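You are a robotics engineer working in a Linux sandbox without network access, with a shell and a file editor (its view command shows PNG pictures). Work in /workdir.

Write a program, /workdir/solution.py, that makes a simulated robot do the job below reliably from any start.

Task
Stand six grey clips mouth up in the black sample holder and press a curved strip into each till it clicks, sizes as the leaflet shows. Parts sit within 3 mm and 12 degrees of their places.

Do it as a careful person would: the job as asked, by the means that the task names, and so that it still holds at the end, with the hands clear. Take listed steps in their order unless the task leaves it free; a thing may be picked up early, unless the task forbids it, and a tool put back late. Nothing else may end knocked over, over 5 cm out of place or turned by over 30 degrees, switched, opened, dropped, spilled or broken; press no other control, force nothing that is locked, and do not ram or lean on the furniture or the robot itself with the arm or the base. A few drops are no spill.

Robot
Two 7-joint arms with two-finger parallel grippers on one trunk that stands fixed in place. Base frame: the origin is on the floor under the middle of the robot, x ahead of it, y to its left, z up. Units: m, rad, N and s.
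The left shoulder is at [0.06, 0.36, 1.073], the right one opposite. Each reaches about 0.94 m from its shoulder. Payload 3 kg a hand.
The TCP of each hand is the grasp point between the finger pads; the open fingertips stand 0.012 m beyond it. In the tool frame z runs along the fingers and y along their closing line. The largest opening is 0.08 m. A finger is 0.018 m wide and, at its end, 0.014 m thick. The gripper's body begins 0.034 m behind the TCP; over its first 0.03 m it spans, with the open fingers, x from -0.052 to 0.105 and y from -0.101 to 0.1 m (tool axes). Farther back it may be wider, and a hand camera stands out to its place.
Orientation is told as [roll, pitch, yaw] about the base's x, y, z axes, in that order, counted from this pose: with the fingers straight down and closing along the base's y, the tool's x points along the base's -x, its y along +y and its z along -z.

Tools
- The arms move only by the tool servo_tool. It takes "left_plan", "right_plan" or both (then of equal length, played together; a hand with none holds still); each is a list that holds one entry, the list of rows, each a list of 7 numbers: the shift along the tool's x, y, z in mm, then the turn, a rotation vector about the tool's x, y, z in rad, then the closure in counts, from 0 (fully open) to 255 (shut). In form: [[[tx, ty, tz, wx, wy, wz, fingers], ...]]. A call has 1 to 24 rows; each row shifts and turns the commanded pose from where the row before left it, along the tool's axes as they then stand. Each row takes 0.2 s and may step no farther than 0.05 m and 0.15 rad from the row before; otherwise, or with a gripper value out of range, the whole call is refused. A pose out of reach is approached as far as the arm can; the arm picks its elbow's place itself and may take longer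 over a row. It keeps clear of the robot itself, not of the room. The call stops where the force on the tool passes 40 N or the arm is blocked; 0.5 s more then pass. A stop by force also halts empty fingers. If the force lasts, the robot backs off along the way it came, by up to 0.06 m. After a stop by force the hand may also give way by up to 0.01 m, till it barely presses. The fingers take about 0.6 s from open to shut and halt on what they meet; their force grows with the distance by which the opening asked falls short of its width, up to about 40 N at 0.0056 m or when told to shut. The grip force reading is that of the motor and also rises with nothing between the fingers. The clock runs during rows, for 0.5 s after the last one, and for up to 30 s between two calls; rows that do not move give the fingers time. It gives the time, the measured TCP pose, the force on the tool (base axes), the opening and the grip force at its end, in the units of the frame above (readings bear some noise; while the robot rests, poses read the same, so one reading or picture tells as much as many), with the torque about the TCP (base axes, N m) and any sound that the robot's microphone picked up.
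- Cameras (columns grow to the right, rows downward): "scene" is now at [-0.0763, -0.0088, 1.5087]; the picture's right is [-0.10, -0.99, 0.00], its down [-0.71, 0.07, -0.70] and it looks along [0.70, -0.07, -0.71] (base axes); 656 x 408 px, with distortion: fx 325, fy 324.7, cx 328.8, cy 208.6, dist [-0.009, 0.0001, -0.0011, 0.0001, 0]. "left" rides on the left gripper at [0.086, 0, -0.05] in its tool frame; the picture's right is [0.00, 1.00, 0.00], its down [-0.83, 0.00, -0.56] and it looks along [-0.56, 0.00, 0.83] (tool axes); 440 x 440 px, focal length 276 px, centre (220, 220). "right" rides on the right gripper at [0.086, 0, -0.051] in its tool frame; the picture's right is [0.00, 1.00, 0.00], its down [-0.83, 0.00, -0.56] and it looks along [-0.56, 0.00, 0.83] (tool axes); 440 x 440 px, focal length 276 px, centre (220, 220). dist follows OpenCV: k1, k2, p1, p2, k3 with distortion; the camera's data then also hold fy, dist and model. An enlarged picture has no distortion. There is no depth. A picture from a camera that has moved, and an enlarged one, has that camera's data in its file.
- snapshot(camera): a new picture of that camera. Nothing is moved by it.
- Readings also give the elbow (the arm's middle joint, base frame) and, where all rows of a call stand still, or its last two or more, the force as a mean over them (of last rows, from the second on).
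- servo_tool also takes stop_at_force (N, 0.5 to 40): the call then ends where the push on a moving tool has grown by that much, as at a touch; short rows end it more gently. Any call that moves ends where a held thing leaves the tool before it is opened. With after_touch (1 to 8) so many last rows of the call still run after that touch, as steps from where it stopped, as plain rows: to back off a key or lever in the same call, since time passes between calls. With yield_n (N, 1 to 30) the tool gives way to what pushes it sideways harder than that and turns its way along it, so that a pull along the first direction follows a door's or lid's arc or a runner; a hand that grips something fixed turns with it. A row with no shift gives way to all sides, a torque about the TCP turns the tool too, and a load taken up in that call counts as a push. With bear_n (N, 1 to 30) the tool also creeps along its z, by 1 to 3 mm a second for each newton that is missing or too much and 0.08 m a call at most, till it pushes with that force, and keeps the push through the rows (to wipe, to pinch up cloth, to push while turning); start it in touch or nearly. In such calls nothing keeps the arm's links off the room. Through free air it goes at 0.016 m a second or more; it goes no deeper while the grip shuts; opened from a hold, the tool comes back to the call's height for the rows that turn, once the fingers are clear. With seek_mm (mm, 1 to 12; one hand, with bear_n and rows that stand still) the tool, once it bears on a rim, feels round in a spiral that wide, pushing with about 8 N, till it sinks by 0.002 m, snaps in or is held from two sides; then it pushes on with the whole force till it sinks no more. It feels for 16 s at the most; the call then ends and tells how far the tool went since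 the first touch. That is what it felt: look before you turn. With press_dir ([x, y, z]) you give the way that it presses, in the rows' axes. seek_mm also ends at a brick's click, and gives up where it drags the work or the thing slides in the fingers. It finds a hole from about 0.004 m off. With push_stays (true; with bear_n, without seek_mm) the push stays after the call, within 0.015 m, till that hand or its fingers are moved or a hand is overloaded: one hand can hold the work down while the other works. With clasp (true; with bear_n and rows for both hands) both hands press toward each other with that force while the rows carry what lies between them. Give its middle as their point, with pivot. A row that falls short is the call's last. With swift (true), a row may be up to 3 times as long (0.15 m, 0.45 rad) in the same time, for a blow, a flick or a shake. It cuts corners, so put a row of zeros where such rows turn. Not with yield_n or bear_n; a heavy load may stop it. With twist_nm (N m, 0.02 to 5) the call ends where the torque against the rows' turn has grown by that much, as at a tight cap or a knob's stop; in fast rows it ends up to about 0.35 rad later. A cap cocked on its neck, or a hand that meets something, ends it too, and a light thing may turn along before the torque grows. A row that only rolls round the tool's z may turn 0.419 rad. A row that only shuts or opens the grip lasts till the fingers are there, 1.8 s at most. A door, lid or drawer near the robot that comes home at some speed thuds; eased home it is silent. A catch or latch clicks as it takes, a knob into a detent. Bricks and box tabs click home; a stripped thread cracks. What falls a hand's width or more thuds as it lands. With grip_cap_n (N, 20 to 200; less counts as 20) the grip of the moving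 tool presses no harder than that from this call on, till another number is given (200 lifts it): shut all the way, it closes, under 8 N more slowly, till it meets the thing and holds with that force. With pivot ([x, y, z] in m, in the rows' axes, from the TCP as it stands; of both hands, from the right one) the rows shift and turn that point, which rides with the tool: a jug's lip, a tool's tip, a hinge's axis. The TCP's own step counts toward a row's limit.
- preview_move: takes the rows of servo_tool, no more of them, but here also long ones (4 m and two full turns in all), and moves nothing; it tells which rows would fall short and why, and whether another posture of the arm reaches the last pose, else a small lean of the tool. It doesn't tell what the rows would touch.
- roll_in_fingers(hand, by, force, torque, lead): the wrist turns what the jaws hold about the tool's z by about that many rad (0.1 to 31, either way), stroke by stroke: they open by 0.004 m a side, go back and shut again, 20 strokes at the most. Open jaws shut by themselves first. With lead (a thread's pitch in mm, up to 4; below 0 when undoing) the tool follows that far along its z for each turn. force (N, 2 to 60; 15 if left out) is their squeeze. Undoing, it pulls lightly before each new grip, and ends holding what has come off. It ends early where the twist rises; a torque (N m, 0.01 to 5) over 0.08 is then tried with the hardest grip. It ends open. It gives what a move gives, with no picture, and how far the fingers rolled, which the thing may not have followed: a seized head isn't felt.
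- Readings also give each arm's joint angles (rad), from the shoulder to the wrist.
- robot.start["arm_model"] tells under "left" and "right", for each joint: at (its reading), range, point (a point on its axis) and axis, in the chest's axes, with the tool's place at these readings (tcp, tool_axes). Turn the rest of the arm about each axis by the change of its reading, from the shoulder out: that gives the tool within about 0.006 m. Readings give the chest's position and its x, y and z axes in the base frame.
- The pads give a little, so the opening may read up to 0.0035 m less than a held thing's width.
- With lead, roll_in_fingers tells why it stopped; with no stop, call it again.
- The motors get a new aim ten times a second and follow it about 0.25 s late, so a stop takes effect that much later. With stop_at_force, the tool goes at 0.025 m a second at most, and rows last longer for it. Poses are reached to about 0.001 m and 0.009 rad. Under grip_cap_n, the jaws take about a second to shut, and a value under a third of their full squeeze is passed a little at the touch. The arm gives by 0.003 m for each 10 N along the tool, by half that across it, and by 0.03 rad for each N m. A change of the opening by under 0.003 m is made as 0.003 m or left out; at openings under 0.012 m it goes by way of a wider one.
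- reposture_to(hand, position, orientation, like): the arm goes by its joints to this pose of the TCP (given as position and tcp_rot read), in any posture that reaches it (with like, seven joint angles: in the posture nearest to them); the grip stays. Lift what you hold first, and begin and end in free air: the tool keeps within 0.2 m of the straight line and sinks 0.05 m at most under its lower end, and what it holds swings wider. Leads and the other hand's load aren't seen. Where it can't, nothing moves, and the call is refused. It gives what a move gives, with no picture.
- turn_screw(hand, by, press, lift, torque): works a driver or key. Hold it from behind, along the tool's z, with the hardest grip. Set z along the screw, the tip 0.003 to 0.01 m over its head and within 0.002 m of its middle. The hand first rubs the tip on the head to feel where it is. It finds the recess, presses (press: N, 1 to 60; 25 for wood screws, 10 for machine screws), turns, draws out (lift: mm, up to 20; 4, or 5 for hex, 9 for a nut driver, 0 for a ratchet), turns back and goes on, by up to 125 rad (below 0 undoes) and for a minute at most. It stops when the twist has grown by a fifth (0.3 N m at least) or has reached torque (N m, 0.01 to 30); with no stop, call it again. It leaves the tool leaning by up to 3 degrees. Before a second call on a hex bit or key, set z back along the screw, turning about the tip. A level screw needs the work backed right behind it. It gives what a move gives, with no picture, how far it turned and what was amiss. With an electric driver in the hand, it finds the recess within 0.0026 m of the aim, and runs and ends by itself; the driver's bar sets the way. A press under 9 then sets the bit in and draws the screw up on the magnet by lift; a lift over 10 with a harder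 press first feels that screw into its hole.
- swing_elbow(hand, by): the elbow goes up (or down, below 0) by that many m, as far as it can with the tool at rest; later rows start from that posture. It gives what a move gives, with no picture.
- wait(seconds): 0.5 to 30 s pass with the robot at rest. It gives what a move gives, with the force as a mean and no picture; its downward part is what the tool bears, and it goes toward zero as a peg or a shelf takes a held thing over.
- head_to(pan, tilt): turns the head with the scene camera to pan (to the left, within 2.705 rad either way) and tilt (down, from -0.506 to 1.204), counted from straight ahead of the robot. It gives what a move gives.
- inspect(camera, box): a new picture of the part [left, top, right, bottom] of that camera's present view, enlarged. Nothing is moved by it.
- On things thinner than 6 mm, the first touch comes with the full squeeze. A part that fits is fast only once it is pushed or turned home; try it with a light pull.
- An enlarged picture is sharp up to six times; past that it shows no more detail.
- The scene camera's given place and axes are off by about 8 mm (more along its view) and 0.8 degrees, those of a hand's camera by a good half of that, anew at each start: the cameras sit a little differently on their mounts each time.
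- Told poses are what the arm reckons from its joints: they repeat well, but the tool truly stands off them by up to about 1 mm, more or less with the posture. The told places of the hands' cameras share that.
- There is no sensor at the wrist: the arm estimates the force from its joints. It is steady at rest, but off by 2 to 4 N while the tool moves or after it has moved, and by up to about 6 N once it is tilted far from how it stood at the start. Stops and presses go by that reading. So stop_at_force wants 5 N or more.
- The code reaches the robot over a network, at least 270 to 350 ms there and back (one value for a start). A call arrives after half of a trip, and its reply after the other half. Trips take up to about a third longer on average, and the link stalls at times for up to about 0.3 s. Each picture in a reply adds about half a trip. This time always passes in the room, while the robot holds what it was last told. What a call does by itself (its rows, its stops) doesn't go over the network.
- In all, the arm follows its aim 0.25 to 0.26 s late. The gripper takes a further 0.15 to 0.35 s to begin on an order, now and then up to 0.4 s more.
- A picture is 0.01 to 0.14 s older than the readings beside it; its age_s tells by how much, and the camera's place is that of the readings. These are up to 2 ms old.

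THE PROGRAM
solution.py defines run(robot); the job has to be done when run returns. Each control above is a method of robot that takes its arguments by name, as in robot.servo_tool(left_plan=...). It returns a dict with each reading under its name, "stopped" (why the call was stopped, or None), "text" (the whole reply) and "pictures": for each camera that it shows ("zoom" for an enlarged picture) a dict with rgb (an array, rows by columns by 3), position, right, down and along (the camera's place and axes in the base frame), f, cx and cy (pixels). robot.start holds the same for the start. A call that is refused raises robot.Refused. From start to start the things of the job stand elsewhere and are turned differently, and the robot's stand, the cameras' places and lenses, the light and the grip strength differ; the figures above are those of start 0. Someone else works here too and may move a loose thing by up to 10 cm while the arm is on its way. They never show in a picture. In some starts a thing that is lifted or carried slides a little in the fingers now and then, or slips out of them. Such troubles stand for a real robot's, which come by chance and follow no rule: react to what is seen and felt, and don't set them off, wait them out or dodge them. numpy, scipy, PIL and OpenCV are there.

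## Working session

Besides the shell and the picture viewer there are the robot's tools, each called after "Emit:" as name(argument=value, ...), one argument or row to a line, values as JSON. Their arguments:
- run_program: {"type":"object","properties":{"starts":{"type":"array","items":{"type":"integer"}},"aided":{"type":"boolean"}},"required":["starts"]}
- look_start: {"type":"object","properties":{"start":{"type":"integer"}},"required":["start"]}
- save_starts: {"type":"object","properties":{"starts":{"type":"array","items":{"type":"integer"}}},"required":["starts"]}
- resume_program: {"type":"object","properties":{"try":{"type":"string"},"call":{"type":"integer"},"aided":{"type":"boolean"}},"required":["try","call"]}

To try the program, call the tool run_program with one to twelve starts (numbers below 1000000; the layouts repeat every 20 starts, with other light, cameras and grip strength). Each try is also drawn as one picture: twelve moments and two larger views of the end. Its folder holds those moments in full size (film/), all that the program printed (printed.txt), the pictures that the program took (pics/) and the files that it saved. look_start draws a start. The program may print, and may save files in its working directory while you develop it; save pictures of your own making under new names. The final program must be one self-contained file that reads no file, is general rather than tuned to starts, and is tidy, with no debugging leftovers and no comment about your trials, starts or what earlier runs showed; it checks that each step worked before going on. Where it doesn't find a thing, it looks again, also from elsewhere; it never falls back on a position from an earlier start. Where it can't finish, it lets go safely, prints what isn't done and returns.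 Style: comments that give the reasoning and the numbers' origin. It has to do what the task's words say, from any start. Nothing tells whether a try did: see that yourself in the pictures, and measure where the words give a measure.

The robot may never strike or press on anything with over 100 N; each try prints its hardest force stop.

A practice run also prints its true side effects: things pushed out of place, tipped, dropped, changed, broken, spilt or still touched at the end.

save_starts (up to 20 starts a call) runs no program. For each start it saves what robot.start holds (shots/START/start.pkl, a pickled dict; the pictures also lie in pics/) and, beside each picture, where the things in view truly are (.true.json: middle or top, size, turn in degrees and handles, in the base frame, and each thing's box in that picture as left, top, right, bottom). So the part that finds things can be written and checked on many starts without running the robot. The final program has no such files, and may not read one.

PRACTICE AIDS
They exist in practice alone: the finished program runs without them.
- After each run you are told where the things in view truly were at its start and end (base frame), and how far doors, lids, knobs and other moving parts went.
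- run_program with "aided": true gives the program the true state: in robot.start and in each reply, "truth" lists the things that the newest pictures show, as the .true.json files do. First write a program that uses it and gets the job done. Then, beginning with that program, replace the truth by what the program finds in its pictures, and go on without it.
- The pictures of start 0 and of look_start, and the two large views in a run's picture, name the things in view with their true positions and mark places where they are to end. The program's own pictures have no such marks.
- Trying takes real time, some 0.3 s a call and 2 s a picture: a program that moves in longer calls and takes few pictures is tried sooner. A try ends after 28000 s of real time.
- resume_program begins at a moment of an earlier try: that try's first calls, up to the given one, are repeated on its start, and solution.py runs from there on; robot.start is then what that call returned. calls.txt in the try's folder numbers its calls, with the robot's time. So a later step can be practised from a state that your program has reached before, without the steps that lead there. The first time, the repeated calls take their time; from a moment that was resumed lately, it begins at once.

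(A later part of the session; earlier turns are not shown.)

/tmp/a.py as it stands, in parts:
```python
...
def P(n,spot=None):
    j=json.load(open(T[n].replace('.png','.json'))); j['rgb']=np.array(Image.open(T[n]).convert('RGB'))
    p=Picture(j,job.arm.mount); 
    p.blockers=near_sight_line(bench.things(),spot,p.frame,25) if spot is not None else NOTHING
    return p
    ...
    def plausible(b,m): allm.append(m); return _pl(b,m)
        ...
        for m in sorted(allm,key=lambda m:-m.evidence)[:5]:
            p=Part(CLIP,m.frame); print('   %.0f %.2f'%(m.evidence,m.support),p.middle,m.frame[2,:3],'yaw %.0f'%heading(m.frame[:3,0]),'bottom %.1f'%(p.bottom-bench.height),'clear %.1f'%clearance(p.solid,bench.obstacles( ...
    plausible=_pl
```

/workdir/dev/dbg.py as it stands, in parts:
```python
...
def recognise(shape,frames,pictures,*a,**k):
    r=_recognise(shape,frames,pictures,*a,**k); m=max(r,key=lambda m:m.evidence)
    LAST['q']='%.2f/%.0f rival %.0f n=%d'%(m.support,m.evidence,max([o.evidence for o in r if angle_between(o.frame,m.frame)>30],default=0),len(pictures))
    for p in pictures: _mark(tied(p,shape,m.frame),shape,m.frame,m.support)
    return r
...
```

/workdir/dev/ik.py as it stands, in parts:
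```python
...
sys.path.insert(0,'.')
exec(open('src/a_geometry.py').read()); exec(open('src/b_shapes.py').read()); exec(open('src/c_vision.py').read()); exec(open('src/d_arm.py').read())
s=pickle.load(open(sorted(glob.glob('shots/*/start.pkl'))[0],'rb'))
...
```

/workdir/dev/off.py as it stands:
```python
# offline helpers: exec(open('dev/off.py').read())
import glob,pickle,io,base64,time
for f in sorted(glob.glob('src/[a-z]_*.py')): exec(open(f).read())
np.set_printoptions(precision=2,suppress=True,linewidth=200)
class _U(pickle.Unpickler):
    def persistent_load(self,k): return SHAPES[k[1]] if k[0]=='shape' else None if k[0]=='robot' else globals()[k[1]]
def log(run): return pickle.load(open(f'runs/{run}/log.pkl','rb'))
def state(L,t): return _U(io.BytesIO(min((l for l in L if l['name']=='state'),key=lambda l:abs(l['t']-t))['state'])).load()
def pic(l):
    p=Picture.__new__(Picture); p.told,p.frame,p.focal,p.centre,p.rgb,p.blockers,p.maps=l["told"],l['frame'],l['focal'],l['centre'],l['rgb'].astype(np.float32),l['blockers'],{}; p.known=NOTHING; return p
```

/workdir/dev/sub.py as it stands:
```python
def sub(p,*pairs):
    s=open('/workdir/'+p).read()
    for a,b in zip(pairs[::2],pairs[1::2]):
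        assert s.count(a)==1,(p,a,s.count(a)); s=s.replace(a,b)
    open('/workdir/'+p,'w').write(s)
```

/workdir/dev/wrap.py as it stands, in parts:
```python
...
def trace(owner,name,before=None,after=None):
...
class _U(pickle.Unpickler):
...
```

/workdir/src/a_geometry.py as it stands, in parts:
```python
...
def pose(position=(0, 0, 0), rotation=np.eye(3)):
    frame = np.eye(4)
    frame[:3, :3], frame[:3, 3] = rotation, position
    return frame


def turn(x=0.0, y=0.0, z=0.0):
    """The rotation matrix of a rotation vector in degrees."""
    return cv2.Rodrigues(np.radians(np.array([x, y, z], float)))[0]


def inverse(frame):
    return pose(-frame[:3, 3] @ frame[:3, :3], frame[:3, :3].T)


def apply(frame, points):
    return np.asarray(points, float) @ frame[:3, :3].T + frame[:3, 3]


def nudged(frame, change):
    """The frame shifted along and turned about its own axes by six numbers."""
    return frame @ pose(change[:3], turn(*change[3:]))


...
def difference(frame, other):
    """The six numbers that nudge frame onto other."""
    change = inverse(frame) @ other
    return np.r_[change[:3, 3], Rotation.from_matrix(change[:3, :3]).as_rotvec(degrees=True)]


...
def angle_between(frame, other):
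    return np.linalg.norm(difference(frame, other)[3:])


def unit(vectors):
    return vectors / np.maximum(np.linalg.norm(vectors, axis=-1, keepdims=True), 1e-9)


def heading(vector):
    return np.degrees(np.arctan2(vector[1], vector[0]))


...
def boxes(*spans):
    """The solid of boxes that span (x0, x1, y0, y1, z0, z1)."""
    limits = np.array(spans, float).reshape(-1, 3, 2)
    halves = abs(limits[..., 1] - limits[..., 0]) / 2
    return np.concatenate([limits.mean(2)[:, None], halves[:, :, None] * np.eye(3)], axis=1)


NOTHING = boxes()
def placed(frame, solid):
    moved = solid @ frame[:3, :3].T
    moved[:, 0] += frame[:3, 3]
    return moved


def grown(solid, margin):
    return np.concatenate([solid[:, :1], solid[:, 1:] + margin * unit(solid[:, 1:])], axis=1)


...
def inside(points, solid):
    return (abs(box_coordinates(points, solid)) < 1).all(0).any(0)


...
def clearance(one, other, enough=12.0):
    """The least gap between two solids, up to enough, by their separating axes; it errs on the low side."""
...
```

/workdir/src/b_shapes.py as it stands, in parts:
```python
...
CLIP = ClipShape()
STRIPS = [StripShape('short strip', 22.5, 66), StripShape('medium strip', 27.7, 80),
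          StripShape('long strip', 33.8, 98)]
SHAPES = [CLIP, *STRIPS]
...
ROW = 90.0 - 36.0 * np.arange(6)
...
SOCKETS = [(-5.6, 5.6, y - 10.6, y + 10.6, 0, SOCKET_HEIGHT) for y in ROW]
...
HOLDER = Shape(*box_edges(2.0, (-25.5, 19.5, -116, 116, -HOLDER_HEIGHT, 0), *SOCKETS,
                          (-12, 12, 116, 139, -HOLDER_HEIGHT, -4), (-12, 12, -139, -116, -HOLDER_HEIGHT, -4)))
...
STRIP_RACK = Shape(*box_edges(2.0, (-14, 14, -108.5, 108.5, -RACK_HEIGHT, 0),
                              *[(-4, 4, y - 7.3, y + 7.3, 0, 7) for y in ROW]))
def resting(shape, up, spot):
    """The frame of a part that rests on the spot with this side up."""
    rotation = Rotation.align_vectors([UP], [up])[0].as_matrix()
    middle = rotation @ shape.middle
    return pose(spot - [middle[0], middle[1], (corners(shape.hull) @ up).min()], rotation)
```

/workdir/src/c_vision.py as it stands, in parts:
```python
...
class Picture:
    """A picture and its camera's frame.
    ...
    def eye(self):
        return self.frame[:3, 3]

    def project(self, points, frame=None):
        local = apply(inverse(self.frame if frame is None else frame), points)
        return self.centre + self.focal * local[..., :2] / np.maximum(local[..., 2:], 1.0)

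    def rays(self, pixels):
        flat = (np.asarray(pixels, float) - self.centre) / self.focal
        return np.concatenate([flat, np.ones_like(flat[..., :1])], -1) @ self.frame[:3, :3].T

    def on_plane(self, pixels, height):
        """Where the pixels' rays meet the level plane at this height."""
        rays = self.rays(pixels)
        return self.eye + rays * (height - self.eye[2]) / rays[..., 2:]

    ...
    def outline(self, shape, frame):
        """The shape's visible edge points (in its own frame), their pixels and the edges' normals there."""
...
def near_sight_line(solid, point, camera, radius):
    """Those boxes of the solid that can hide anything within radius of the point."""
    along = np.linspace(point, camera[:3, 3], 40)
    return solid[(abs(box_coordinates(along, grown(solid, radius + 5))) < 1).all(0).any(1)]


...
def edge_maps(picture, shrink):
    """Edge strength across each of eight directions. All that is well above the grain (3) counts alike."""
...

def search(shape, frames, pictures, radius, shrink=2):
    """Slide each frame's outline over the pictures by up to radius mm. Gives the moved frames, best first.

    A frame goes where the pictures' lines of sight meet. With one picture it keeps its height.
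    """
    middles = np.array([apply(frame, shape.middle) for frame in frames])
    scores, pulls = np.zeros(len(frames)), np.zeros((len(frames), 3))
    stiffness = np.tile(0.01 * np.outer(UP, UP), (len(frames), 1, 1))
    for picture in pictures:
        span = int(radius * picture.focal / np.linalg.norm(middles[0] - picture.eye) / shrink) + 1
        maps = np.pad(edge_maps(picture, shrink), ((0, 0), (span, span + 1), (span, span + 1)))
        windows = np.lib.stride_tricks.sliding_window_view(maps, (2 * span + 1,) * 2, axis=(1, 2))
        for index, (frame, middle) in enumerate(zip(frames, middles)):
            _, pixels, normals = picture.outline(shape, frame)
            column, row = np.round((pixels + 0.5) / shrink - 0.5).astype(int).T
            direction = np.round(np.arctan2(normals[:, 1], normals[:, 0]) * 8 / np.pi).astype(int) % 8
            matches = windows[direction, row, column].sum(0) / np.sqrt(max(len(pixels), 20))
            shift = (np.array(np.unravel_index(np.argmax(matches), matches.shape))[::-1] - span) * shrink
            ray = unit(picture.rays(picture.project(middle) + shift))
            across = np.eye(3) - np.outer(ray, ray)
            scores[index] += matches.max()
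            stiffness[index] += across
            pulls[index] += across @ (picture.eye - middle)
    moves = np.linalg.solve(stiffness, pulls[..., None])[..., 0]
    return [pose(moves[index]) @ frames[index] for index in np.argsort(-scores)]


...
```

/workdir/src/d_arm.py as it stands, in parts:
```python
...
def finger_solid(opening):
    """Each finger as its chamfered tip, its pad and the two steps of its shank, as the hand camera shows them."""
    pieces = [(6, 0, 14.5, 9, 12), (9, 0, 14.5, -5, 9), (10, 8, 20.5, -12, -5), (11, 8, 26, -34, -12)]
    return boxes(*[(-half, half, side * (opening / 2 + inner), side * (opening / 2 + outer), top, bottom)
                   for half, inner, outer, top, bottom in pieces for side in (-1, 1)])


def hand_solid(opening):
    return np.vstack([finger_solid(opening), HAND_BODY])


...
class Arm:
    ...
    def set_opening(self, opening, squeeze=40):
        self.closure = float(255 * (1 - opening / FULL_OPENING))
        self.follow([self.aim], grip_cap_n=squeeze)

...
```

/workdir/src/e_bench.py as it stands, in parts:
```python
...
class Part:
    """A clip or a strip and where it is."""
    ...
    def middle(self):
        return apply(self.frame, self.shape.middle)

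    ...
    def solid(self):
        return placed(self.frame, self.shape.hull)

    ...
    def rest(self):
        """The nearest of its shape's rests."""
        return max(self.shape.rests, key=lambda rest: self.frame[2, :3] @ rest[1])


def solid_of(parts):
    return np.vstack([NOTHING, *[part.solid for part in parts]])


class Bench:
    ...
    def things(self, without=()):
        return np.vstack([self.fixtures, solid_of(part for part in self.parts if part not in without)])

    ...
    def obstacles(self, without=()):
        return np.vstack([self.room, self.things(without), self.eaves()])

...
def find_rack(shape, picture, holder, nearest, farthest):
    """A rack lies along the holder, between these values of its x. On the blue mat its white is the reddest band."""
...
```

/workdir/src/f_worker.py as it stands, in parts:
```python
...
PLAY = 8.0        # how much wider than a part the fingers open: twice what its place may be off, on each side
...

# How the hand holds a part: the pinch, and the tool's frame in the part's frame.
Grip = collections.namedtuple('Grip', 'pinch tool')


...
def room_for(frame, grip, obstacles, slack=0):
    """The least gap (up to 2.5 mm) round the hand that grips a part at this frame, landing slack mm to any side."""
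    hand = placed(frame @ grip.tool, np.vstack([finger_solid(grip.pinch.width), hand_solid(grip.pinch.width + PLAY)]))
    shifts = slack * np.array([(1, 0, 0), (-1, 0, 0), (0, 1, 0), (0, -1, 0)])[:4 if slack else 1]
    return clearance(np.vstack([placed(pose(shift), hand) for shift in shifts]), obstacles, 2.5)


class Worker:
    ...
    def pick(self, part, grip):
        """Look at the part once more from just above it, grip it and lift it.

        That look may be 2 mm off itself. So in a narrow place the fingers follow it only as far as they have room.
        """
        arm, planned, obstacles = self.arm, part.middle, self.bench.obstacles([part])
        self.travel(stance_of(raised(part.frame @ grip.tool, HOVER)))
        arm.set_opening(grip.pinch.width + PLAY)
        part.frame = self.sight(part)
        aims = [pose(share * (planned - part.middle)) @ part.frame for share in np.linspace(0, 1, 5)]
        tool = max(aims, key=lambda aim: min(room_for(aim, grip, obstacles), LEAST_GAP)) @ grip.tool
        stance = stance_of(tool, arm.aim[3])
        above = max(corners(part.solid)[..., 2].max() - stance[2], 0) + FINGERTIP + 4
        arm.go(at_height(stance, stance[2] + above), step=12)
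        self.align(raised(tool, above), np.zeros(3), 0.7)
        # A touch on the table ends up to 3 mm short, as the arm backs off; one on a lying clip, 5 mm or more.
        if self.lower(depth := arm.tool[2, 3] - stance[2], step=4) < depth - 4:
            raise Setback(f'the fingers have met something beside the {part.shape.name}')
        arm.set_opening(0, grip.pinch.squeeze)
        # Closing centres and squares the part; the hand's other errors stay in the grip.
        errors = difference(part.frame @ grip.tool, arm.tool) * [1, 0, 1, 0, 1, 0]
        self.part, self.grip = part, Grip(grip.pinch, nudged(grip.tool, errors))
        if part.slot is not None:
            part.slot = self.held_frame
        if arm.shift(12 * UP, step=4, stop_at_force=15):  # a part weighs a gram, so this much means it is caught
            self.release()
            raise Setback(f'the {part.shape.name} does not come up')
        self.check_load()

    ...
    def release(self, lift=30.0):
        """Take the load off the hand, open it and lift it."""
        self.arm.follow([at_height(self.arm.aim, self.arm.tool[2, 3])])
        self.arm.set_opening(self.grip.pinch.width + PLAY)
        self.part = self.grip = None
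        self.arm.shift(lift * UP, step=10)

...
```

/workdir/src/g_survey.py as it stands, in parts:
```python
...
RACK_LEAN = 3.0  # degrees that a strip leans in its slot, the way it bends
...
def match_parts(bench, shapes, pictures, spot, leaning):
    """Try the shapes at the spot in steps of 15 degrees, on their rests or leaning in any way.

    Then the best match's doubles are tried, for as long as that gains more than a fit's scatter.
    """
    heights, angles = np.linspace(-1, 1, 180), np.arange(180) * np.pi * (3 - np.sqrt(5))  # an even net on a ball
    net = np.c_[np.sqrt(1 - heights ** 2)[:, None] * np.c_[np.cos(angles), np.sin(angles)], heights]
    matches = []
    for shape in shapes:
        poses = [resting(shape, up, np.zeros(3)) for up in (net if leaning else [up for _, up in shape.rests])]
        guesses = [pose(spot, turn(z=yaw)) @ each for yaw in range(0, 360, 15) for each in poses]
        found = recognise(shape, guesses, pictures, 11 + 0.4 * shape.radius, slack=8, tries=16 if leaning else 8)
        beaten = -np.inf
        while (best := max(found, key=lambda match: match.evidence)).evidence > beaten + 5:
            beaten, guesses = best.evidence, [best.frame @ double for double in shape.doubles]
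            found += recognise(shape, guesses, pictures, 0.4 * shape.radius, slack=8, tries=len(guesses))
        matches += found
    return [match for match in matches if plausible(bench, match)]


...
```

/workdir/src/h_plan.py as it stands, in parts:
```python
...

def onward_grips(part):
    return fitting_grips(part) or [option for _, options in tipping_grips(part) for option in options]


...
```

```bash
cd /workdir; cat > /tmp/b.py <<'E'
__name__='x'; exec(open('/tmp/a.py').read())
spot=np.array([562.35,-62.29,747.6])
heights, angles = np.linspace(-1, 1, 180), np.arange(180) * np.pi * (3 - np.sqrt(5))
net = np.c_[np.sqrt(1 - heights ** 2)[:, None] * np.c_[np.cos(angles), np.sin(angles)], heights]
poses=[resting(CLIP,up,np.zeros(3)) for up in net]
guesses=[pose(spot, turn(z=yaw)) @ each for yaw in range(0, 360, 15) for each in poses]
socks=placed(bench.holder,boxes(*SOCKETS))
def rep(tag,ms):
    print(tag)
    for m in sorted(ms,key=lambda m:-m.evidence)[:3]:
        p=Part(CLIP,m.frame); print('   %.0f %.2f'%(m.evidence,m.support),p.middle,m.frame[2,:3],'yaw %.0f'%heading(m.frame[:3,0]),'bottom %.1f'%(p.bottom-bench.height),'clear %.1f'%clearance(p.solid,bench.obstacles()),plausible(bench,m),flush=True)
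for ns in ((120,123),(139,142,145)):
  for mode in ('plain','mask'):
    pics=[P(n,spot) for n in ns]
    if mode=='mask':
        for p in pics: p.known=grown(socks,0.7)
    F=search(CLIP,guesses,pics,15,3)
    ok=[f for f in F if -4<Part(CLIP,f).bottom-bench.height<25 and inside(apply(f,CLIP.points),bench.things()).mean()<0.4]
    print(ns,mode,len(F),len(ok),[np.round(apply(f,CLIP.middle)).tolist() for f in ok[:6]])
    rep('top',recognise(CLIP,F[:16],pics,2,8,16))
    rep('pruned',recognise(CLIP,ok[:16],pics,2,8,16))
E
python3 /tmp/b.py
```

```text
(120, 123) plain 4320 2497 [[557.0, -50.0, 759.0], [555.0, -51.0, 756.0], [554.0, -53.0, 763.0], [558.0, -50.0, 757.0], [555.0, -48.0, 755.0], [551.0, -53.0, 763.0]]
top
   19 0.66 [563.87 -48.87 748.07] [ 0.55 -0.83 -0.07] yaw -176 bottom 2.2 clear -6.7 False
   0 0.00 [570.29 -54.34 728.83] [-0.75 -0.55  0.36] yaw 33 bottom -19.9 clear -18.9 False
   0 0.00 [564.73 -57.13 739.11] [-0.65 -0.68 -0.33] yaw -25 bottom -9.0 clear -8.0 False
pruned
   -8 0.52 [556.97 -50.23 747.94] [-0.97  0.24  0.  ] yaw -1 bottom 0.8 clear -7.2 False
   -31 0.46 [559.74 -49.74 750.46] [ 0.79 -0.61  0.04] yaw 175 bottom 3.5 clear -7.9 False
   -34 0.44 [567.59 -47.64 751.28] [0.76 0.65 0.08] yaw -173 bottom 4.3 clear -3.7 False
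(120, 123) mask 4320 3086 [[565.0, -67.0, 771.0], [583.0, -48.0, 744.0], [547.0, -65.0, 771.0], [573.0, -70.0, 757.0], [583.0, -51.0, 745.0], [562.0, -66.0, 752.0]]
top
   284 0.88 [560.71 -66.78 753.89] [-0.41  0.9   0.12] yaw 72 bottom 8.5 clear 0.4 True
   0 0.00 [590.24 -52.34 700.07] [-0.28  0.66 -0.7 ] yaw 84 bottom -47.8 clear -28.8 False
   0 0.00 [589.99 -52.38 699.51] [-0.78  0.58  0.24] yaw -25 bottom -48.6 clear -28.5 False
pruned
   297 0.89 [560.97 -66.67 753.51] [-0.41  0.91  0.12] yaw 72 bottom 8.1 clear 0.1 True
   284 0.88 [560.71 -66.78 753.89] [-0.41  0.9   0.12] yaw 72 bottom 8.5 clear 0.4 True
   -69 0.32 [582.34 -50.2  741.55] [0.23 0.7  0.68] yaw -99 bottom -6.0 clear -5.0 False
(139, 142, 145) plain 4320 3056 [[546.0, -57.0, 772.0], [558.0, -61.0, 768.0], [547.0, -57.0, 770.0], [558.0, -47.0, 755.0], [559.0, -68.0, 753.0], [557.0, -60.0, 770.0]]
top
   26 0.63 [557.92 -46.18 748.31] [-0.97  0.24  0.02] yaw -5 bottom 1.0 clear -7.0 False
   0 0.00 [562.86 -52.67 738.96] [ 0.88 -0.45  0.12] yaw 160 bottom -8.9 clear -7.9 False
   0 0.00 [564.79 -48.4  737.98] [-0.77 -0.58  0.29] yaw 33 bottom -10.4 clear -9.4 False
pruned
   0 0.00 [560.26 -50.16 744.12] [-0.97  0.22  0.09] yaw -25 bottom -3.6 clear -11.6 False
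   -28 0.39 [563.54 -46.52 747.81] [ 0.49  0.53 -0.7 ] yaw 116 bottom -1.3 clear -9.3 False
   -82 0.39 [557.94 -44.21 752.93] [ 0.63 -0.53 -0.57] yaw -120 bottom 3.7 clear -7.8 False
(139, 142, 145) mask 4320 3423 [[568.0, -64.0, 764.0], [566.0, -62.0, 767.0], [566.0, -65.0, 761.0], [569.0, -56.0, 762.0], [571.0, -71.0, 759.0], [569.0, -66.0, 765.0]]
top
   -225 0.37 [565.07 -64.21 759.34] [-0.07 -0.58 -0.81] yaw -87 bottom 12.3 clear 0.5 False
   -254 0.30 [571.8  -65.93 759.45] [ 0.7  -0.71 -0.02] yaw -178 bottom 13.1 clear 5.1 False
   -258 0.33 [571.01 -65.19 760.47] [-0.77  0.63  0.14] yaw -16 bottom 13.0 clear 5.0 False
pruned
   -225 0.37 [565.07 -64.21 759.34] [-0.07 -0.58 -0.81] yaw -87 bottom 12.3 clear 0.5 False
   -254 0.30 [571.8  -65.93 759.45] [ 0.7  -0.71 -0.02] yaw -178 bottom 13.1 clear 5.1 False
   -258 0.33 [571.01 -65.19 760.47] [-0.77  0.63  0.14] yaw -16 bottom 13.0 clear 5.0 False
```

```bash
cd /workdir; cat dev/x_drop.py; ls runs/*/log.pkl | wc -l; du -sh runs; df -h /workdir | tail -1; grep -l " lean" runs/*/out.txt | tr '\n' ' '; grep -h " lean" runs/0[45]*/out.txt | grep -v None | cut -c1-170 | sed 's/  */ /g' | head -40
```

```text
# dev only: make the held part fall once per step, at a share of its first way
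MAX_SETBACKS,MAX_TIME=14,3000
import random
DROPPED=set()
def _truth_line(robot,kind):
    try:
        for t in truth(robot) or []:
            if kind in t['name']: say('   truth',{k:(np.round(np.array(v)*1000,1).tolist() if k in('middle','size','top') else v) for k,v in t.items() if k in('name','middle','size','turn','top')})
    except Exception as e: say('no truth',e)
_tr=Worker.travel
def tr(self,goal):
    job=JOB[-1] if JOB else None
    if self.part and job:
        import sys
        shape,index=job.undone()[0]; key=(shape.name.split()[-1],index); who=sys._getframe(1).f_code.co_name
        if DROPS.get(key)=='hover' and key not in DROPPED:
            if who=='hover': DROPS[key]=random.uniform(0.5,1)
            else: return _tr(self,goal)
        if DROPS.get(key)=='keep' and key not in DROPPED:
            if who=='hover': DROPPED.add(key); raise Setback('injected, still held')
            else: return _tr(self,goal)
        if key in DROPS and key not in DROPPED:
            DROPPED.add(key); legs=next(self.routes(goal)); way=subdivided([self.arm.aim,*sum(legs,[])],3,2)
            if isinstance(DROPS[key],tuple):
                x,y,z,yaw,pitch=DROPS[key]; _tr(self,np.r_[self.bench.spot(x,y)+[0,0,z],yaw,pitch,0])
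            else: n=max(1,int(DROPS[key]*(len(way)-1))); self.arm.follow(way[1:n+1:4]+[way[n]])
            say('INJECT drop at',self.held_frame[:3,3]-self.bench.holder[:3,3])
            self.arm.set_opening(self.grip.pinch.width+4); self.arm.set_opening(0)
            raise Setback('injected')
    return _tr(self,goal)
Worker.travel=tr
104
9.4G	runs
/dev/vda        252G   11G   71G  14% /
runs/031_start0/out.txt runs/032_start0/out.txt runs/034_start11/out.txt runs/035_start10/out.txt runs/035_start11/out.txt runs/040_start56/out.txt runs/041_start4/out.txt runs/042_start72/out.txt runs/044_start72/out.txt runs/052_start99/out.txt runs/053_start104/out.txt runs/054_start103/out.txt runs/056_start112/out.txt  225.4 examine -> [524.21 -42.2 745.1 ] => clip at [524.88 -46.41 750.11] up=[0.57 0.11 0.81] yaw=-35 q=0.83/282 rival 245 n=2 lean (33.4s)
 41.6 examine -> [622.85 24.28 744.58] => clip at [622.38 21.81 748.29] up=[-0.14 0.95 0.27] yaw=27 q=0.92/362 rival 219 n=2 lean (28.2s)
 139.7 examine -> [495.55 -45.14 744.69] => clip at [495.46 -45.32 744.8 ] up=[-0.43 0.9 0. ] yaw=4 q=0.85/289 rival 101 n=2 lean (31.1s)
 673.6 examine -> [495.77 -42.91 744.69] => clip at [495.75 -43.25 744.77] up=[-0.43 0.9 0. ] yaw=4 q=0.87/305 rival 126 n=2 lean (30.9s)
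 724.3 examine -> [611.1 -97.94 745.03] => long strip at [601.61 -84.93 743.73] up=[-0. 1. 0.] yaw=143 q=0.85/172 rival 137 n=2 lean (15.8s)
1043.1 examine -> [541.62 46.31 744.85] => medium strip at [541.48 45.73 749.02] up=[ 0.98 0. -0.22] yaw=151 q=0.92/171 rival 78 n=2 lean (19.9s)
 43.6 examine -> [624.36 24.1 744.52] => clip at [623.23 21.8 747.11] up=[-0.14 0.95 0.27] yaw=27 q=0.91/352 rival 173 n=2 lean (39.0s)
 857.1 examine -> [824.67 -0.07 744.33] => long strip at [827.24 26.39 767.83] up=[ 0.63 -0.71 -0.32] yaw=-145 q=0.80/139 rival 127 n=2 lean (18.3s)
 922.9 examine -> [824.43 -0.17 744.33] => long strip at [829.04 26.86 766.84] up=[ 0.5 0.67 -0.55] yaw=121 q=0.79/131 rival 126 n=2 lean (19.0s)
 986.0 examine -> [824.36 -0.13 744.33] => long strip at [826.66 25.91 768.78] up=[ 0.66 -0.69 -0.28] yaw=-149 q=0.78/132 rival 130 n=2 lean (18.7s)
1346.6 examine -> [ 710.42 -190.33 744.33] => clip at [ 708.32 -189.64 755.21] up=[0. 1. 0.] yaw=-90 q=0.93/340 rival 166 n=2 lean (24.8s)
 204.5 examine -> [ 574.56 -107.39 744.89] => clip at [ 573.25 -109.61 753.01] up=[0. 0.89 0.45] yaw=-81 q=0.93/401 rival 214 n=2 lean (45.6s)
```

```bash
cd /workdir; cat > dev/mkcases.py <<'E'
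# collects recorded examine pictures of parts that lean, or lie on or by the fixtures
exec(open('dev/off.py').read())
import sys,os
class _P(pickle.Pickler):
    def persistent_id(self,o):
        if isinstance(o,Shape): return ('shape',SHAPES.index(o))
        if isinstance(o,type) and o.__name__ in ('Bench','Part'): return ('class',o.__name__)
out=[]
for run in sys.argv[2:]:
    run=run.split('/')[1]
    try: L=log(run)
    except Exception as e: print(run,e); continue
    groups=[]; prev=None
    for l in L:
        if l['name']=='examine':
            if prev is None or prev['name']!='examine' or not prev['fits'] and len(groups[-1])>1 or (prev['fits'] and l['fits'] and not np.allclose(prev['fits'][-1][1],l['fits'][-1][1])): groups.append([])
            groups[-1].append(l)
        prev=l
    S=[l for l in L if l['name']=='state']
    for g in groups:
        if len(g)<2 or not g[-1]['fits'] or not S: continue
        q=float(g[-1]['text'].split()[-1]); name,f=g[-1]['fits'][-1][:2]
        if q<0.8: continue
        try: J=state(L,max([s['t'] for s in S if s['t']<=g[0]['t']] or [0])); B=J.bench; B.obstacles()
        except Exception as e: print(run,'state',e); break
        shape=next(s for s in SHAPES if s.name==name); P=Part(shape,f)
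        lean=np.degrees(np.arccos(min(1,f[2,:3]@P.rest[1])))
        if lean<8 and (shape is CLIP and P.rest[0]==0 and clearance(P.solid,B.fixtures)>1): continue
        ps=[dict(l,rgb=l['rgb'],frame=nudged(l['told'],J.arm.mount),drawn=[],fits=[]) for l in g]
        p0=pic(ps[0]); h=B.height+8*inside(P.middle[None],grown(B.fixtures,6))[0]
        spot=p0.on_plane(np.array(p0.rgb.shape[1::-1])/2,h+5)-[0,0,5]
        out.append(dict(tag=f"{run} {g[0]['t']:.0f}",bench=B,pics=ps,shape=shape,frame=f,spot=spot,lean=lean))
_P(open(sys.argv[1],'wb')).dump(out)
print(len(out),collections.Counter((c['shape'].name,c['lean']>8) for c in out))
E
python3 dev/mkcases.py dev/c1.pkl runs/03[5-9]*/log.pkl runs/0[45]*/log.pkl 2>&1 | tail -15
```

```text
191 Counter({('clip', np.False_): 113, ('long strip', np.False_): 44, ('clip', np.True_): 12, ('medium strip', np.True_): 10, ('long strip', np.True_): 4, ('short strip', np.False_): 4, ('short strip', np.True_): 2, ('medium strip', np.False_): 2})
```

```bash
cd /workdir; cat > /tmp/c.py <<'E'
__name__='x'; exec(open('/tmp/a.py').read())
class _P(pickle.Pickler):
    def persistent_id(self,o):
        if isinstance(o,Shape): return ('shape',SHAPES.index(o))
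        if isinstance(o,type) and o.__name__ in ('Bench','Part'): return ('class',o.__name__)
C=_U(open('dev/c1.pkl','rb')).load()
def ent(p): return dict(told=p.told,frame=p.frame,focal=p.focal,centre=p.centre,rgb=p.rgb.astype(np.uint8),blockers=p.blockers)
heights, angles = np.linspace(-1, 1, 180), np.arange(180) * np.pi * (3 - np.sqrt(5))
spot=np.array([562.35,-62.29,747.6])
up=unit(np.array([-0.41,0.9,0.12])); g=[pose(np.array([560.9,-66.7,748]),turn(z=y))@resting(CLIP,up,np.zeros(3)) for y in range(0,360,10)]
pics=[P(n,spot) for n in (120,123,126)]
m=max(recognise(CLIP,g,pics,2,8,36),key=lambda m:m.evidence); print(m.evidence,m.support,Part(CLIP,m.frame).middle)
for ns in ((120,123,126),(139,142,145),(158,161,164)):
    p0=P(ns[0]); s=p0.on_plane(np.array(p0.rgb.shape[1::-1])/2,bench.height+13)-[0,0,5]
    C.append(dict(tag='125 %d'%ns[0],bench=bench,pics=[ent(P(n,s)) for n in ns],shape=CLIP,frame=m.frame,spot=s,lean=25))
bench=state(L,291.9).bench; bench.parts=[p for p in bench.parts if p.shape is not CLIP or p.socket is not None]
for ns in ((325,328,331),(350,353,356)):
    p0=P(ns[0]); s=p0.on_plane(np.array(p0.rgb.shape[1::-1])/2,bench.height+13)-[0,0,5]; pics=[P(n,s) for n in ns]
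    for p in pics: p.known=grown(solid_of(bench.parts),1.5)
    for k in (2,3):
      ms=match_parts(bench,[CLIP],pics[:k],s,False)
      for m in sorted(ms,key=lambda m:-m.evidence)[:3]: print(ns[:k],'%.0f %.2f'%(m.evidence,m.support),Part(CLIP,m.frame).middle,m.frame[2,:3],heading(m.frame[:3,0]))
    m=max(ms,key=lambda m:m.evidence)
    C.append(dict(tag='125 %d'%ns[0],bench=bench,pics=[ent(p) for p in pics],shape=CLIP,frame=m.frame,spot=s,lean=0))
_P(open('dev/c2.pkl','wb')).dump(C)
for c in C:
    if c['lean']>8: print(c['tag'],c['shape'].name,'%.0f'%c['lean'],len(c['pics']),Part(c['shape'],c['frame']).middle-c['spot'])
E
python3 /tmp/c.py
```

```text
486.62202503793486 0.9088658001754681 [560.67 -65.96 753.56]
(325, 328) 273 0.91 [ 563.42 -100.37  749.63] [-0.   -1.    0.01] -179.08176814781976
(325, 328) 271 0.91 [ 564.02 -100.18  748.82] [ 0.02 -1.   -0.  ] 1.079848637721764
(325, 328) 270 0.91 [ 564.05 -100.15  748.77] [-0.02 -1.    0.  ] -178.97278029669144
(325, 328, 331) 396 0.94 [563.18 -99.74 749.65] [-0.   -1.    0.01] -179.01941701365612
(325, 328, 331) 388 0.93 [564.12 -99.94 748.19] [ 0.02 -1.    0.01] 1.237934312112098
(325, 328, 331) 375 0.92 [564.49 -99.98 747.69] [ 0.03 -1.    0.01] 1.3782936416064915
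(350, 353) 262 0.90 [ 563.55 -100.53  749.33] [-0.01 -1.    0.  ] -179.06821940844887
(350, 353) 261 0.91 [ 564.05 -100.32  748.62] [ 0.02 -1.    0.  ] 1.067458473424648
(350, 353) 259 0.90 [ 563.55 -100.53  749.33] [ 0.01 -1.   -0.  ] 0.9421489824093164
(350, 353, 356) 376 0.92 [ 563.53 -100.05  749.04] [-0.01 -1.    0.  ] -178.96204710394562
(350, 353, 356) 372 0.91 [ 563.78 -100.09  748.65] [ 0.02 -1.   -0.  ] 1.0820512784449414
(350, 353, 356) 347 0.89 [ 564.72 -100.23  747.25] [ 0.04 -1.    0.01] 1.3905794847361563
035_start10 427 clip 26 2 [-2.17 -1.42  4.75]
035_start10 719 clip 17 2 [-2.3   0.36 -3.62]
035_start10 1124 short strip 14 2 [ 1.5  -0.66 -2.11]
035_start10 1239 medium strip 10 2 [-1.54 -2.67  0.06]
035_start10 1546 long strip 21 2 [24.18 -2.83  2.92]
035_start11 1565 medium strip 44 3 [-12.83  -9.86  29.14]
035_start11 1849 long strip 15 3 [ 11.99 -16.15  -2.27]
040_start56 222 clip 35 2 [ 0.55 -4.22 10.08]
041_start4 38 clip 18 2 [ 0.18 -2.31  0.71]
041_start5 183 clip 14 5 [-1.15 -4.36  3.84]
042_start64 38 clip 18 2 [ 0.04 -2.53 -0.48]
042_start72 136 clip 26 2 [-0.5  -0.34  6.33]
042_start72 386 clip 23 3 [ 3.92  6.55 -1.33]
042_start72 669 clip 25 2 [ 0.61 -0.95  5.9 ]
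049_start72 1040 medium strip 18 2 [ 8.6  -0.93  1.36]
051_start99 557 short strip 13 3 [-7.31 -4.68 -1.09]
051_start99 687 medium strip 11 2 [-2.83 -2.33  9.82]
051_start99 773 medium strip 15 2 [-2.01 -0.69  7.16]
051_start99 853 medium strip 11 2 [0.13 0.75 9.88]
052_start99 854 medium strip 10 2 [-0.06  0.55  9.13]
052_start99 914 medium strip 8 2 [0.12 0.86 8.83]
052_start99 965 medium strip 10 2 [0.35 0.77 8.83]
052_start99 1040 medium strip 18 2 [-0.25 -0.66 10.11]
053_start104 39 clip 18 2 [-0.71 -2.97 -0.41]
054_start103 852 long strip 45 2 [-4.68 25.46 28.5 ]
054_start103 1047 long strip 13 2 [ 6.73 -8.12 24.37]
056_start112 201 clip 27 2 [-0.99 -2.29  5.11]
057_start115 41 clip 15 2 [ 0.97 -1.    3.15]
125 120 clip 25 3 [-1.68 -3.66  5.96]
125 139 clip 25 3 [-1.02 -0.79  5.96]
125 158 clip 25 3 [-0.17 -6.24  5.96]
```

```bash
cd /workdir; cat > /tmp/d.py <<'E'
exec(open('dev/off.py').read())
import sys
C=[c for c in _U(open('dev/c2.pkl','rb')).load() if c['lean']>12 and (c['shape'] is CLIP)==(sys.argv[1]=='c')]
heights, angles = np.linspace(-1, 1, 180), np.arange(180) * np.pi * (3 - np.sqrt(5))
net = np.c_[np.sqrt(1 - heights ** 2)[:, None] * np.c_[np.cos(angles), np.sin(angles)], heights]
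def ranks(c,variants,shrink=3):
    shape,B,spot=c['shape'],c['bench'],c['spot']; radius=11+0.4*shape.radius
    frames=[pose(spot, turn(z=yaw)) @ resting(shape,up,np.zeros(3)) for up in net for yaw in range(0,360,15)]
    middles=np.array([apply(f,shape.middle) for f in frames])
    grid=spot+np.mgrid[-radius:radius:1.5,-radius:radius:1.5,-8:shape.radius+12:1.5].reshape(3,-1).T
    grid=grid[(grid[:,2]>B.height)&~inside(grid,placed(B.holder,HOLDER.solid[:1]))]
    socks=placed(B.holder,boxes(*SOCKETS))
    tot={v:np.zeros((len(frames),len(grid)),np.float32) for v in variants}
    for l in c['pics'][:2]:
        M={}
        for v in variants:
            p=pic(l); p.known=np.vstack([grown(solid_of(B.parts),1.5),grown(socks,0.7) if v[0] else NOTHING])
            m=edge_maps(p,shrink)
            if v[1]=='dil': m=np.array([cv2.dilate(x,np.ones((3,3))) for x in m])
            if v[1]=='blur': m=np.array([cv2.GaussianBlur(x,(0,0),1.0) for x in m])
            if v[1]=='both': m=np.array([cv2.GaussianBlur(cv2.dilate(x,np.ones((3,3))),(0,0),1.0) for x in m])
            M[v]=m
        p.blockers=NOTHING
        span=int(1.4*radius*p.focal/np.linalg.norm(middles[0]-p.eye)/shrink)+1
        W={v:np.lib.stride_tricks.sliding_window_view(np.pad(M[v],((0,0),(span,span+1),(span,span+1))),(2*span+1,)*2,axis=(1,2)) for v in variants}
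        G=p.project(grid)
        for i,(f,mid) in enumerate(zip(frames,middles)):
            _,px,n=p.outline(shape,f); px,n=px[::2],n[::2]
            col,row=np.round((px+0.5)/shrink-0.5).astype(int).T; d=np.round(np.arctan2(n[:,1],n[:,0])*8/np.pi).astype(int)%8
            u,w=np.clip(np.round((G-p.project(mid))/shrink).astype(int)+span,0,2*span).T
            for v in variants:
                s=W[v][d,row,col].sum(0)/np.sqrt(max(len(px),20))
                tot[v][i]+=cv2.dilate(s,np.ones((5,5)))[w,u]
    T=Part(shape,c['frame']); eq=[c['frame']]+[c['frame']@d for d in shape.doubles]
    good=np.array([min(np.degrees(np.arccos(np.clip((np.trace(e[:3,:3].T@f[:3,:3])-1)/2,-1,1))) for e in eq)<14 for f in frames])
    out=[]
    for v in variants:
        best=tot[v].argmax(1); order=np.argsort(-tot[v].max(1)); ok=good&(np.linalg.norm(grid[best]-T.middle,axis=1)<(5 if shape is CLIP else 10))
        r=np.nonzero(ok[order])[0]; out.append(int(r[0]) if len(r) else -1)
    ps=[pic(l) for l in c['pics'][:2]]
    for p in ps: p.known=grown(solid_of(B.parts),1.5)
    F=search(shape,frames,ps,radius,3)
    old=[i for i,f in enumerate(F[:300]) if min(angle_between(e,f) for e in eq)<14 and np.linalg.norm(apply(f,shape.middle)-T.middle)<(5 if shape is CLIP else 10)]
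    return out,old[:1]
V=[(0,''),(1,''),(1,'dil'),(1,'blur')]
print(V)
for c in C[::-1]:
    t=time.time(); print(c['tag'],c['shape'].name,'%.0f'%c['lean'],ranks(c,V),'%.0fs'%(time.time()-t),flush=True)
E
export OMP_NUM_THREADS=1 OPENBLAS_NUM_THREADS=1; (timeout 560 python3 /tmp/d.py s > /tmp/ds.txt 2>&1 &); timeout 560 python3 /tmp/d.py c; cat /tmp/ds.txt
```

```text
[(0, ''), (1, ''), (1, 'dil'), (1, 'blur')]
125 158 clip 25 ([19, 5, 0, 21], [162]) 115s
125 139 clip 25 ([14, 6, 0, 14], [58]) 109s
125 120 clip 25 ([10, 5, 0, 14], [83]) 140s
057_start115 41 clip 15 ([0, 0, 0, 0], [0]) 116s
[(0, ''), (1, ''), (1, 'dil'), (1, 'blur')]
054_start103 1047 long strip 13 ([87, 87, 4, 244], [183]) 61s
054_start103 852 long strip 45 ([1, 1, 0, 2], [0]) 67s
052_start99 1040 medium strip 18 ([0, 0, 0, 0], [0]) 55s
051_start99 773 medium strip 15 ([0, 0, 0, 0], [0]) 62s
051_start99 557 short strip 13 ([0, 0, 0, 0], [0]) 63s
049_start72 1040 medium strip 18 ([2, 2, 0, 0], [1]) 66s
035_start11 1849 long strip 15 ([3, 4, 1, 4], [4]) 65s
035_start11 1565 medium strip 44 ([0, 0, 0, 0], [0]) 54s
```

```bash
cd /workdir; cat > /tmp/d2.py <<'E'
exec(open('dev/off.py').read())
import sys
C=[c for c in _U(open('dev/c2.pkl','rb')).load() if c['lean']>12 and (c['shape'] is CLIP)==(sys.argv[1]=='c')]
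heights, angles = np.linspace(-1, 1, 180), np.arange(180) * np.pi * (3 - np.sqrt(5))
net = np.c_[np.sqrt(1 - heights ** 2)[:, None] * np.c_[np.cos(angles), np.sin(angles)], heights]
def ranks(c,variants):
    shape,B,spot=c['shape'],c['bench'],c['spot']; radius=11+0.4*shape.radius
    poses=[resting(shape,up,np.zeros(3)) for up in net]
    frames=[pose(spot, turn(z=yaw)) @ e for e in poses for yaw in range(0,360,15)]
    socks=placed(B.holder,boxes(*SOCKETS)); T=Part(shape,c['frame']); eq=[c['frame']]+[c['frame']@d for d in shape.doubles]
    out=[]; cache=[{},{}]
    for mask,shrink,k in variants:
        ps=[pic(l) for l in c['pics'][:2]]
        for p,ca in zip(ps,cache):
            p.known=np.vstack([grown(solid_of(B.parts),1.5),grown(socks,0.7) if mask else NOTHING])
            p.maps[shrink]=np.array([cv2.dilate(x,np.ones((k,k))) for x in edge_maps(p,shrink)])
            def ol(s,f,p=p,ca=ca):
                if id(f) not in ca: ca[id(f)]=Picture.outline(p,s,f)
                return ca[id(f)]
            p.outline=ol
        F=search(shape,frames,ps,radius,shrink)
        r=next((i for i,f in enumerate(F[:300]) if np.linalg.norm(apply(f,shape.middle)-T.middle)<(5 if shape is CLIP else 10) and min(angle_between(e,f) for e in eq)<14),-1)
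        out.append(r)
    return out
V=[(0,3,3),(1,3,3),(0,4,3),(1,4,3)]
print(V)
for c in C[::-1]:
    t=time.time(); print(c['tag'],c['shape'].name,'%.0f'%c['lean'],ranks(c,V),'%.0fs'%(time.time()-t),flush=True)
E
export OMP_NUM_THREADS=1 OPENBLAS_NUM_THREADS=1; pkill -f /tmp/d.py; (timeout 570 python3 /tmp/d2.py s > /tmp/ds.txt 2>&1 &); timeout 570 python3 /tmp/d2.py c; cat /tmp/ds.txt
```

```text
[(0, 3, 3), (1, 3, 3), (0, 4, 3), (1, 4, 3)]
125 158 clip 25 [34, 2, 137, 18] 64s
125 139 clip 25 [1, 0, 1, 3] 62s
125 120 clip 25 [4, 0, 19, 5] 74s
057_start115 41 clip 15 [0, 0, 0, 0] 76s
056_start112 201 clip 27 [0, 0, 0, 0] 87s
053_start104 39 clip 18 [0, 0, 0, 0] 79s
042_start72 669 clip 25 [0, 0, 0, 0] 66s
[(0, 3, 3), (1, 3, 3), (0, 4, 3), (1, 4, 3)]
054_start103 1047 long strip 13 [58, 58, 129, 129] 35s
054_start103 852 long strip 45 [3, 3, 5, 5] 32s
052_start99 1040 medium strip 18 [0, 0, 0, 0] 29s
051_start99 773 medium strip 15 [0, 0, 0, 0] 27s
051_start99 557 short strip 13 [0, 0, 0, 0] 25s
049_start72 1040 medium strip 18 [0, 0, 1, 1] 32s
035_start11 1849 long strip 15 [2, 2, 3, 3] 38s
035_start11 1565 medium strip 44 [0, 0, 0, 0] 35s
035_start10 1546 long strip 21 [44, 78, 77, 137] 40s
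035_start10 1124 short strip 14 [0, 0, 1, 2] 34s
```

```bash
cd /workdir; pkill -f /tmp/d2.py; cp -r src old/src_058; cat dev/sub.py; cat > /tmp/e.py <<'E'
from sub import sub
sub('c_vision.py','''def search(shape, frames, pictures, radius, shrink=2):''','''def lenient(picture, known, shrink):
    """A copy of the picture for coarse guesses: an edge also counts a pixel to each side, and more is passed over."""
    view = copy.copy(picture)
    view.known, view.maps = np.vstack([picture.known, known]), {}
    view.maps[shrink] = np.array([cv2.dilate(each, np.ones((3, 3))) for each in edge_maps(view, shrink)])
    return view


def search(shape, frames, pictures, radius, shrink=2):''')
sub('g_survey.py','''    Then the best match's doubles are tried, for as long as that gains more than a fit's scatter.
''','''    A leaning guess may be 10 degrees off, and then the sockets' many edges fit it better than the part's own.
    The best match's doubles are tried too, for as long as that gains more than a fit's scatter.
''')
sub('g_survey.py','''    matches = []
    for shape in shapes:
''','''    sockets, matches = placed(bench.holder, grown(boxes(*SOCKETS), 0.7)), []
    for shape in shapes:
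''')
sub('g_survey.py','''        found = recognise(shape, guesses, pictures, 11 + 0.4 * shape.radius, slack=8, tries=16 if leaning else 8)
''','''        radius = 11 + 0.4 * shape.radius
        if leaning:
            views = [lenient(picture, sockets, shrink=3) for picture in pictures]
            guesses, radius = search(shape, guesses, views, radius, shrink=3)[:16], 2
        found = recognise(shape, guesses, pictures, radius, slack=8, tries=16 if leaning else 8)
''')
sub('f_worker.py','''# How the hand holds a part: the pinch, and the tool's frame in the part's frame.
Grip = collections.namedtuple('Grip', 'pinch tool')
''','''
class Grip(collections.namedtuple('Grip', 'pinch tool slide', defaults=[0])):
    """How the hand holds a part: the pinch, the tool's frame in the part's frame, and how far closing slides it."""

    @property
    def landing(self):
        """The tool's frame in the part's frame before the fingers close."""
        return self.tool @ pose([0, self.slide, 0])

    @property
    def opening(self):
        return self.pinch.width + PLAY + 2 * abs(self.slide)
''')
sub('f_worker.py','''    hand = placed(frame @ grip.tool, np.vstack([finger_solid(grip.pinch.width), hand_solid(grip.pinch.width + PLAY)]))
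''','''    hand = placed(frame @ grip.landing, np.vstack([finger_solid(grip.pinch.width), hand_solid(grip.opening)]))
''')
sub('f_worker.py','''        arm.set_opening(grip.pinch.width + PLAY)
        part.frame''','''        arm.set_opening(grip.opening)
        part.frame''')
sub('f_worker.py','''LEAST_GAP)) @ grip.tool
''','''LEAST_GAP)) @ grip.landing
''')
sub('f_worker.py','''        self.arm.set_opening(self.grip.pinch.width + PLAY)
''','''        self.arm.set_opening(self.grip.opening)
''')
sub('h_plan.py','''def onward_grips(part):
''','''def sliding_grips(part, things):
    """Carrying grips off to one side. They get a part whose one end lies too deep between two sockets for a pad."""
    options = [(cost + abs(slide), grip._replace(slide=slide))
               for cost, grip in carrying_grips(part) for slide in (-6, -4, -2, 2, 4, 6)]
    return [(cost, grip) for cost, grip in options
            if clearance(placed(part.frame @ grip.landing @ inverse(grip.tool), part.shape.hull), things) > -1.5]


def onward_grips(part):
''')
E
cd dev; PYTHONPATH=. python3 /tmp/e.py; cd ..; cat > /tmp/f.py <<'E'
__name__='x'; exec(open('/tmp/a.py').read())
slots=[bench.strip_rack @ pose([0, y, 0], turn(y=RACK_LEAN)) for y in ROW]
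for k,foot in enumerate(slots):
    pics=[P(13+k),P(21+k)]
    for p in pics: p.blockers=near_sight_line(bench.things(),apply(foot,[14,0,24]),p.frame,38)
    for s in STRIPS:
        m=recognise(s,[foot],pics,5,2)[0]; print(k,s.name,'%.0f %.2f'%(m.evidence,m.support),difference(foot,m.frame))
E
python3 /tmp/f.py
```

```text
def sub(p,*pairs):
    s=open('/workdir/'+p).read()
    for a,b in zip(pairs[::2],pairs[1::2]):
        assert s.count(a)==1,(p,a,s.count(a)); s=s.replace(a,b)
    open('/workdir/'+p,'w').write(s)
0 short strip 87 0.86 [ 1.11  1.72  1.84  1.22 -1.73  4.32]
0 medium strip 111 0.84 [-0.29  0.46  3.89  0.57 -2.71  1.08]
0 long strip 213 0.96 [-0.75  0.83  0.9  -0.1   0.84  0.07]
1 short strip 115 0.98 [-0.29  0.81 -0.13 -0.52  0.15 -0.6 ]
1 medium strip 87 0.81 [-0.27  0.75 -5.35 -0.82 -3.53 -1.41]
1 long strip -41 0.47 [-0.16  1.28 -2.67  0.68  0.49  1.07]
2 short strip 70 0.80 [ 0.45  0.98  0.82 -0.46  0.4  -1.24]
2 medium strip 136 0.92 [-1.13  1.36  1.32  0.06  0.61  0.13]
2 long strip 83 0.72 [ 0.47  1.71 -6.85  1.   -3.75  1.03]
3 short strip 72 0.79 [ 0.23  0.47  4.02 -1.23  1.09 -4.29]
3 medium strip 122 0.86 [-0.61  1.27  5.3  -0.74  0.56 -1.02]
3 long strip 229 0.99 [-0.61  1.22  1.18 -0.2  -0.64 -0.06]
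4 short strip 116 0.98 [ 0.61  0.1  -0.7  -1.28 -0.35 -1.4 ]
4 medium strip 60 0.73 [-3.12  2.83 -0.48  2.07  2.58  0.8 ]
4 long strip -10 0.53 [ 0.57  0.5  -4.84 -0.72 -2.41  2.09]
5 short strip 85 0.85 [-0.2   0.61  2.09 -0.7   1.12 -3.34]
5 medium strip 162 0.98 [-2.11  2.95  3.03  0.17  0.01  0.52]
5 long strip 13 0.58 [ 1.48 -0.5  -3.6  -2.14 -4.74  2.94]Traceback (most recent call last):
  File "/tmp/e.py", line 2, in <module>
    sub('c_vision.py','''def search(shape, frames, pictures, radius, shrink=2):''','''def lenient(picture, known, shrink):
    ~~~^^^^^^^^^^^^^^^^^^^^^^^^^^^^^^^^^^^^^^^^^^^^^^^^^^^^^^^^^^^^^^^^^^^^^^^^^^^^^^^^^^^^^^^^^^^^^^^^^^^^^^^^^^^^^^^^^^^
        """A copy of the picture for coarse guesses: an edge also counts a pixel to each side, and more is passed over."""
        ^^^^^^^^^^^^^^^^^^^^^^^^^^^^^^^^^^^^^^^^^^^^^^^^^^^^^^^^^^^^^^^^^^^^^^^^^^^^^^^^^^^^^^^^^^^^^^^^^^^^^^^^^^^^^^^^^^
    ...<5 lines>...
    
    
    def search(shape, frames, pictures, radius, shrink=2):''')
    ^^^^^^^^^^^^^^^^^^^^^^^^^^^^^^^^^^^^^^^^^^^^^^^^^^^^^^^^^^
  File "/workdir/dev/sub.py", line 2, in sub
    s=open('/workdir/'+p).read()
      ~~~~^^^^^^^^^^^^^^^
FileNotFoundError: [Errno 2] No such file or directory: '/workdir/c_vision.py'
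```

```bash
cd /workdir; sed -i "s/^sub('\([a-z]_\)/sub('src\/\1/" /tmp/e.py; cd dev; PYTHONPATH=. python3 /tmp/e.py; cd ..; cat > /tmp/f.py <<'E'
__name__='x'; exec(open('/tmp/a.py').read())
print(bench.strip_rack[:3,3],heading(bench.strip_rack[:3,0]))
ov=P(6); lim=bench.limits
for n in (6,):
    r=find_rack(STRIP_RACK,P(n),bench.holder,45,lim[1,0]-20); print(r[:3,3],heading(r[:3,0]))
# where did the run aim its pictures of the slots?
for k in range(6):
    a,b=P(13+k),P(21+k); A=np.zeros((3,3)); y=np.zeros(3)
    for p in (a,b):
        ray=unit(p.rays(np.array(p.rgb.shape[1::-1])/2)); Q=np.eye(3)-np.outer(ray,ray); A+=Q; y+=Q@p.eye
    foot=bench.strip_rack @ pose([0, ROW[k], 0], turn(y=RACK_LEAN))
    print(k,np.linalg.solve(A,y)-apply(foot,[14,0,24]))
rng=np.random.default_rng(0)
for t in range(12):
    foot=pose(np.r_[rng.normal(0,1,2),0])@bench.strip_rack @ pose([0, ROW[5], 0], turn(y=RACK_LEAN)); pics=[P(18),P(26)]
    for p in pics: p.blockers=near_sight_line(bench.things(),apply(foot,[14,0,24]),p.frame,38)
    m=max((recognise(s,[foot],pics,5,2)[0] for s in STRIPS),key=lambda m:m.evidence); print(m.shape.name,'%.0f %.2f'%(m.evidence,m.support),difference(foot,m.frame))
E
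python3 /tmp/f.py
```

```text
[ 655.23 -100.98  745.6 ] 0.08091111863610267
[ 655.23 -100.98  745.6 ] 0.08091111863610267
0 [ 0.55  0.91 -0.48]
1 [ 0.73  0.94 -1.45]
2 [ 1.43  0.67 -2.35]
3 [ 1.91  0.22 -3.04]
4 [ 0.97  0.16 -1.33]
5 [ 0.94 -0.26 -2.26]
medium strip 156 0.96 [-0.17  0.44 -0.06 -0.66  0.93 -0.53]
medium strip 164 0.99 [-1.09  0.77  0.53 -0.47  0.74 -0.32]
medium strip 164 0.99 [-0.73  1.46  1.72 -0.12  0.52  0.04]
medium strip 143 0.93 [-0.67 -0.98 -0.6  -1.22  0.33 -0.49]
medium strip 161 0.98 [-1.3   3.97  2.79  0.16  0.25  0.37]
medium strip 153 0.96 [ 0.46  0.36  0.07 -0.53  1.06 -0.53]
medium strip 159 0.98 [ 0.48  3.24  3.17 -0.13 -0.56  0.65]
medium strip 144 0.94 [ 1.87  0.27 -0.8  -1.16  0.91 -0.78]
medium strip 164 0.99 [-0.74  2.23  1.83 -0.16  0.39  0.09]
medium strip 165 0.99 [-1.43  0.8   1.59 -0.31  0.15  0.13]
medium strip 152 0.96 [ 0.02 -0.98  0.   -0.59  0.99 -0.53]
medium strip 140 0.93 [ 1.34 -0.58 -0.65 -1.26  0.48 -0.58]
```

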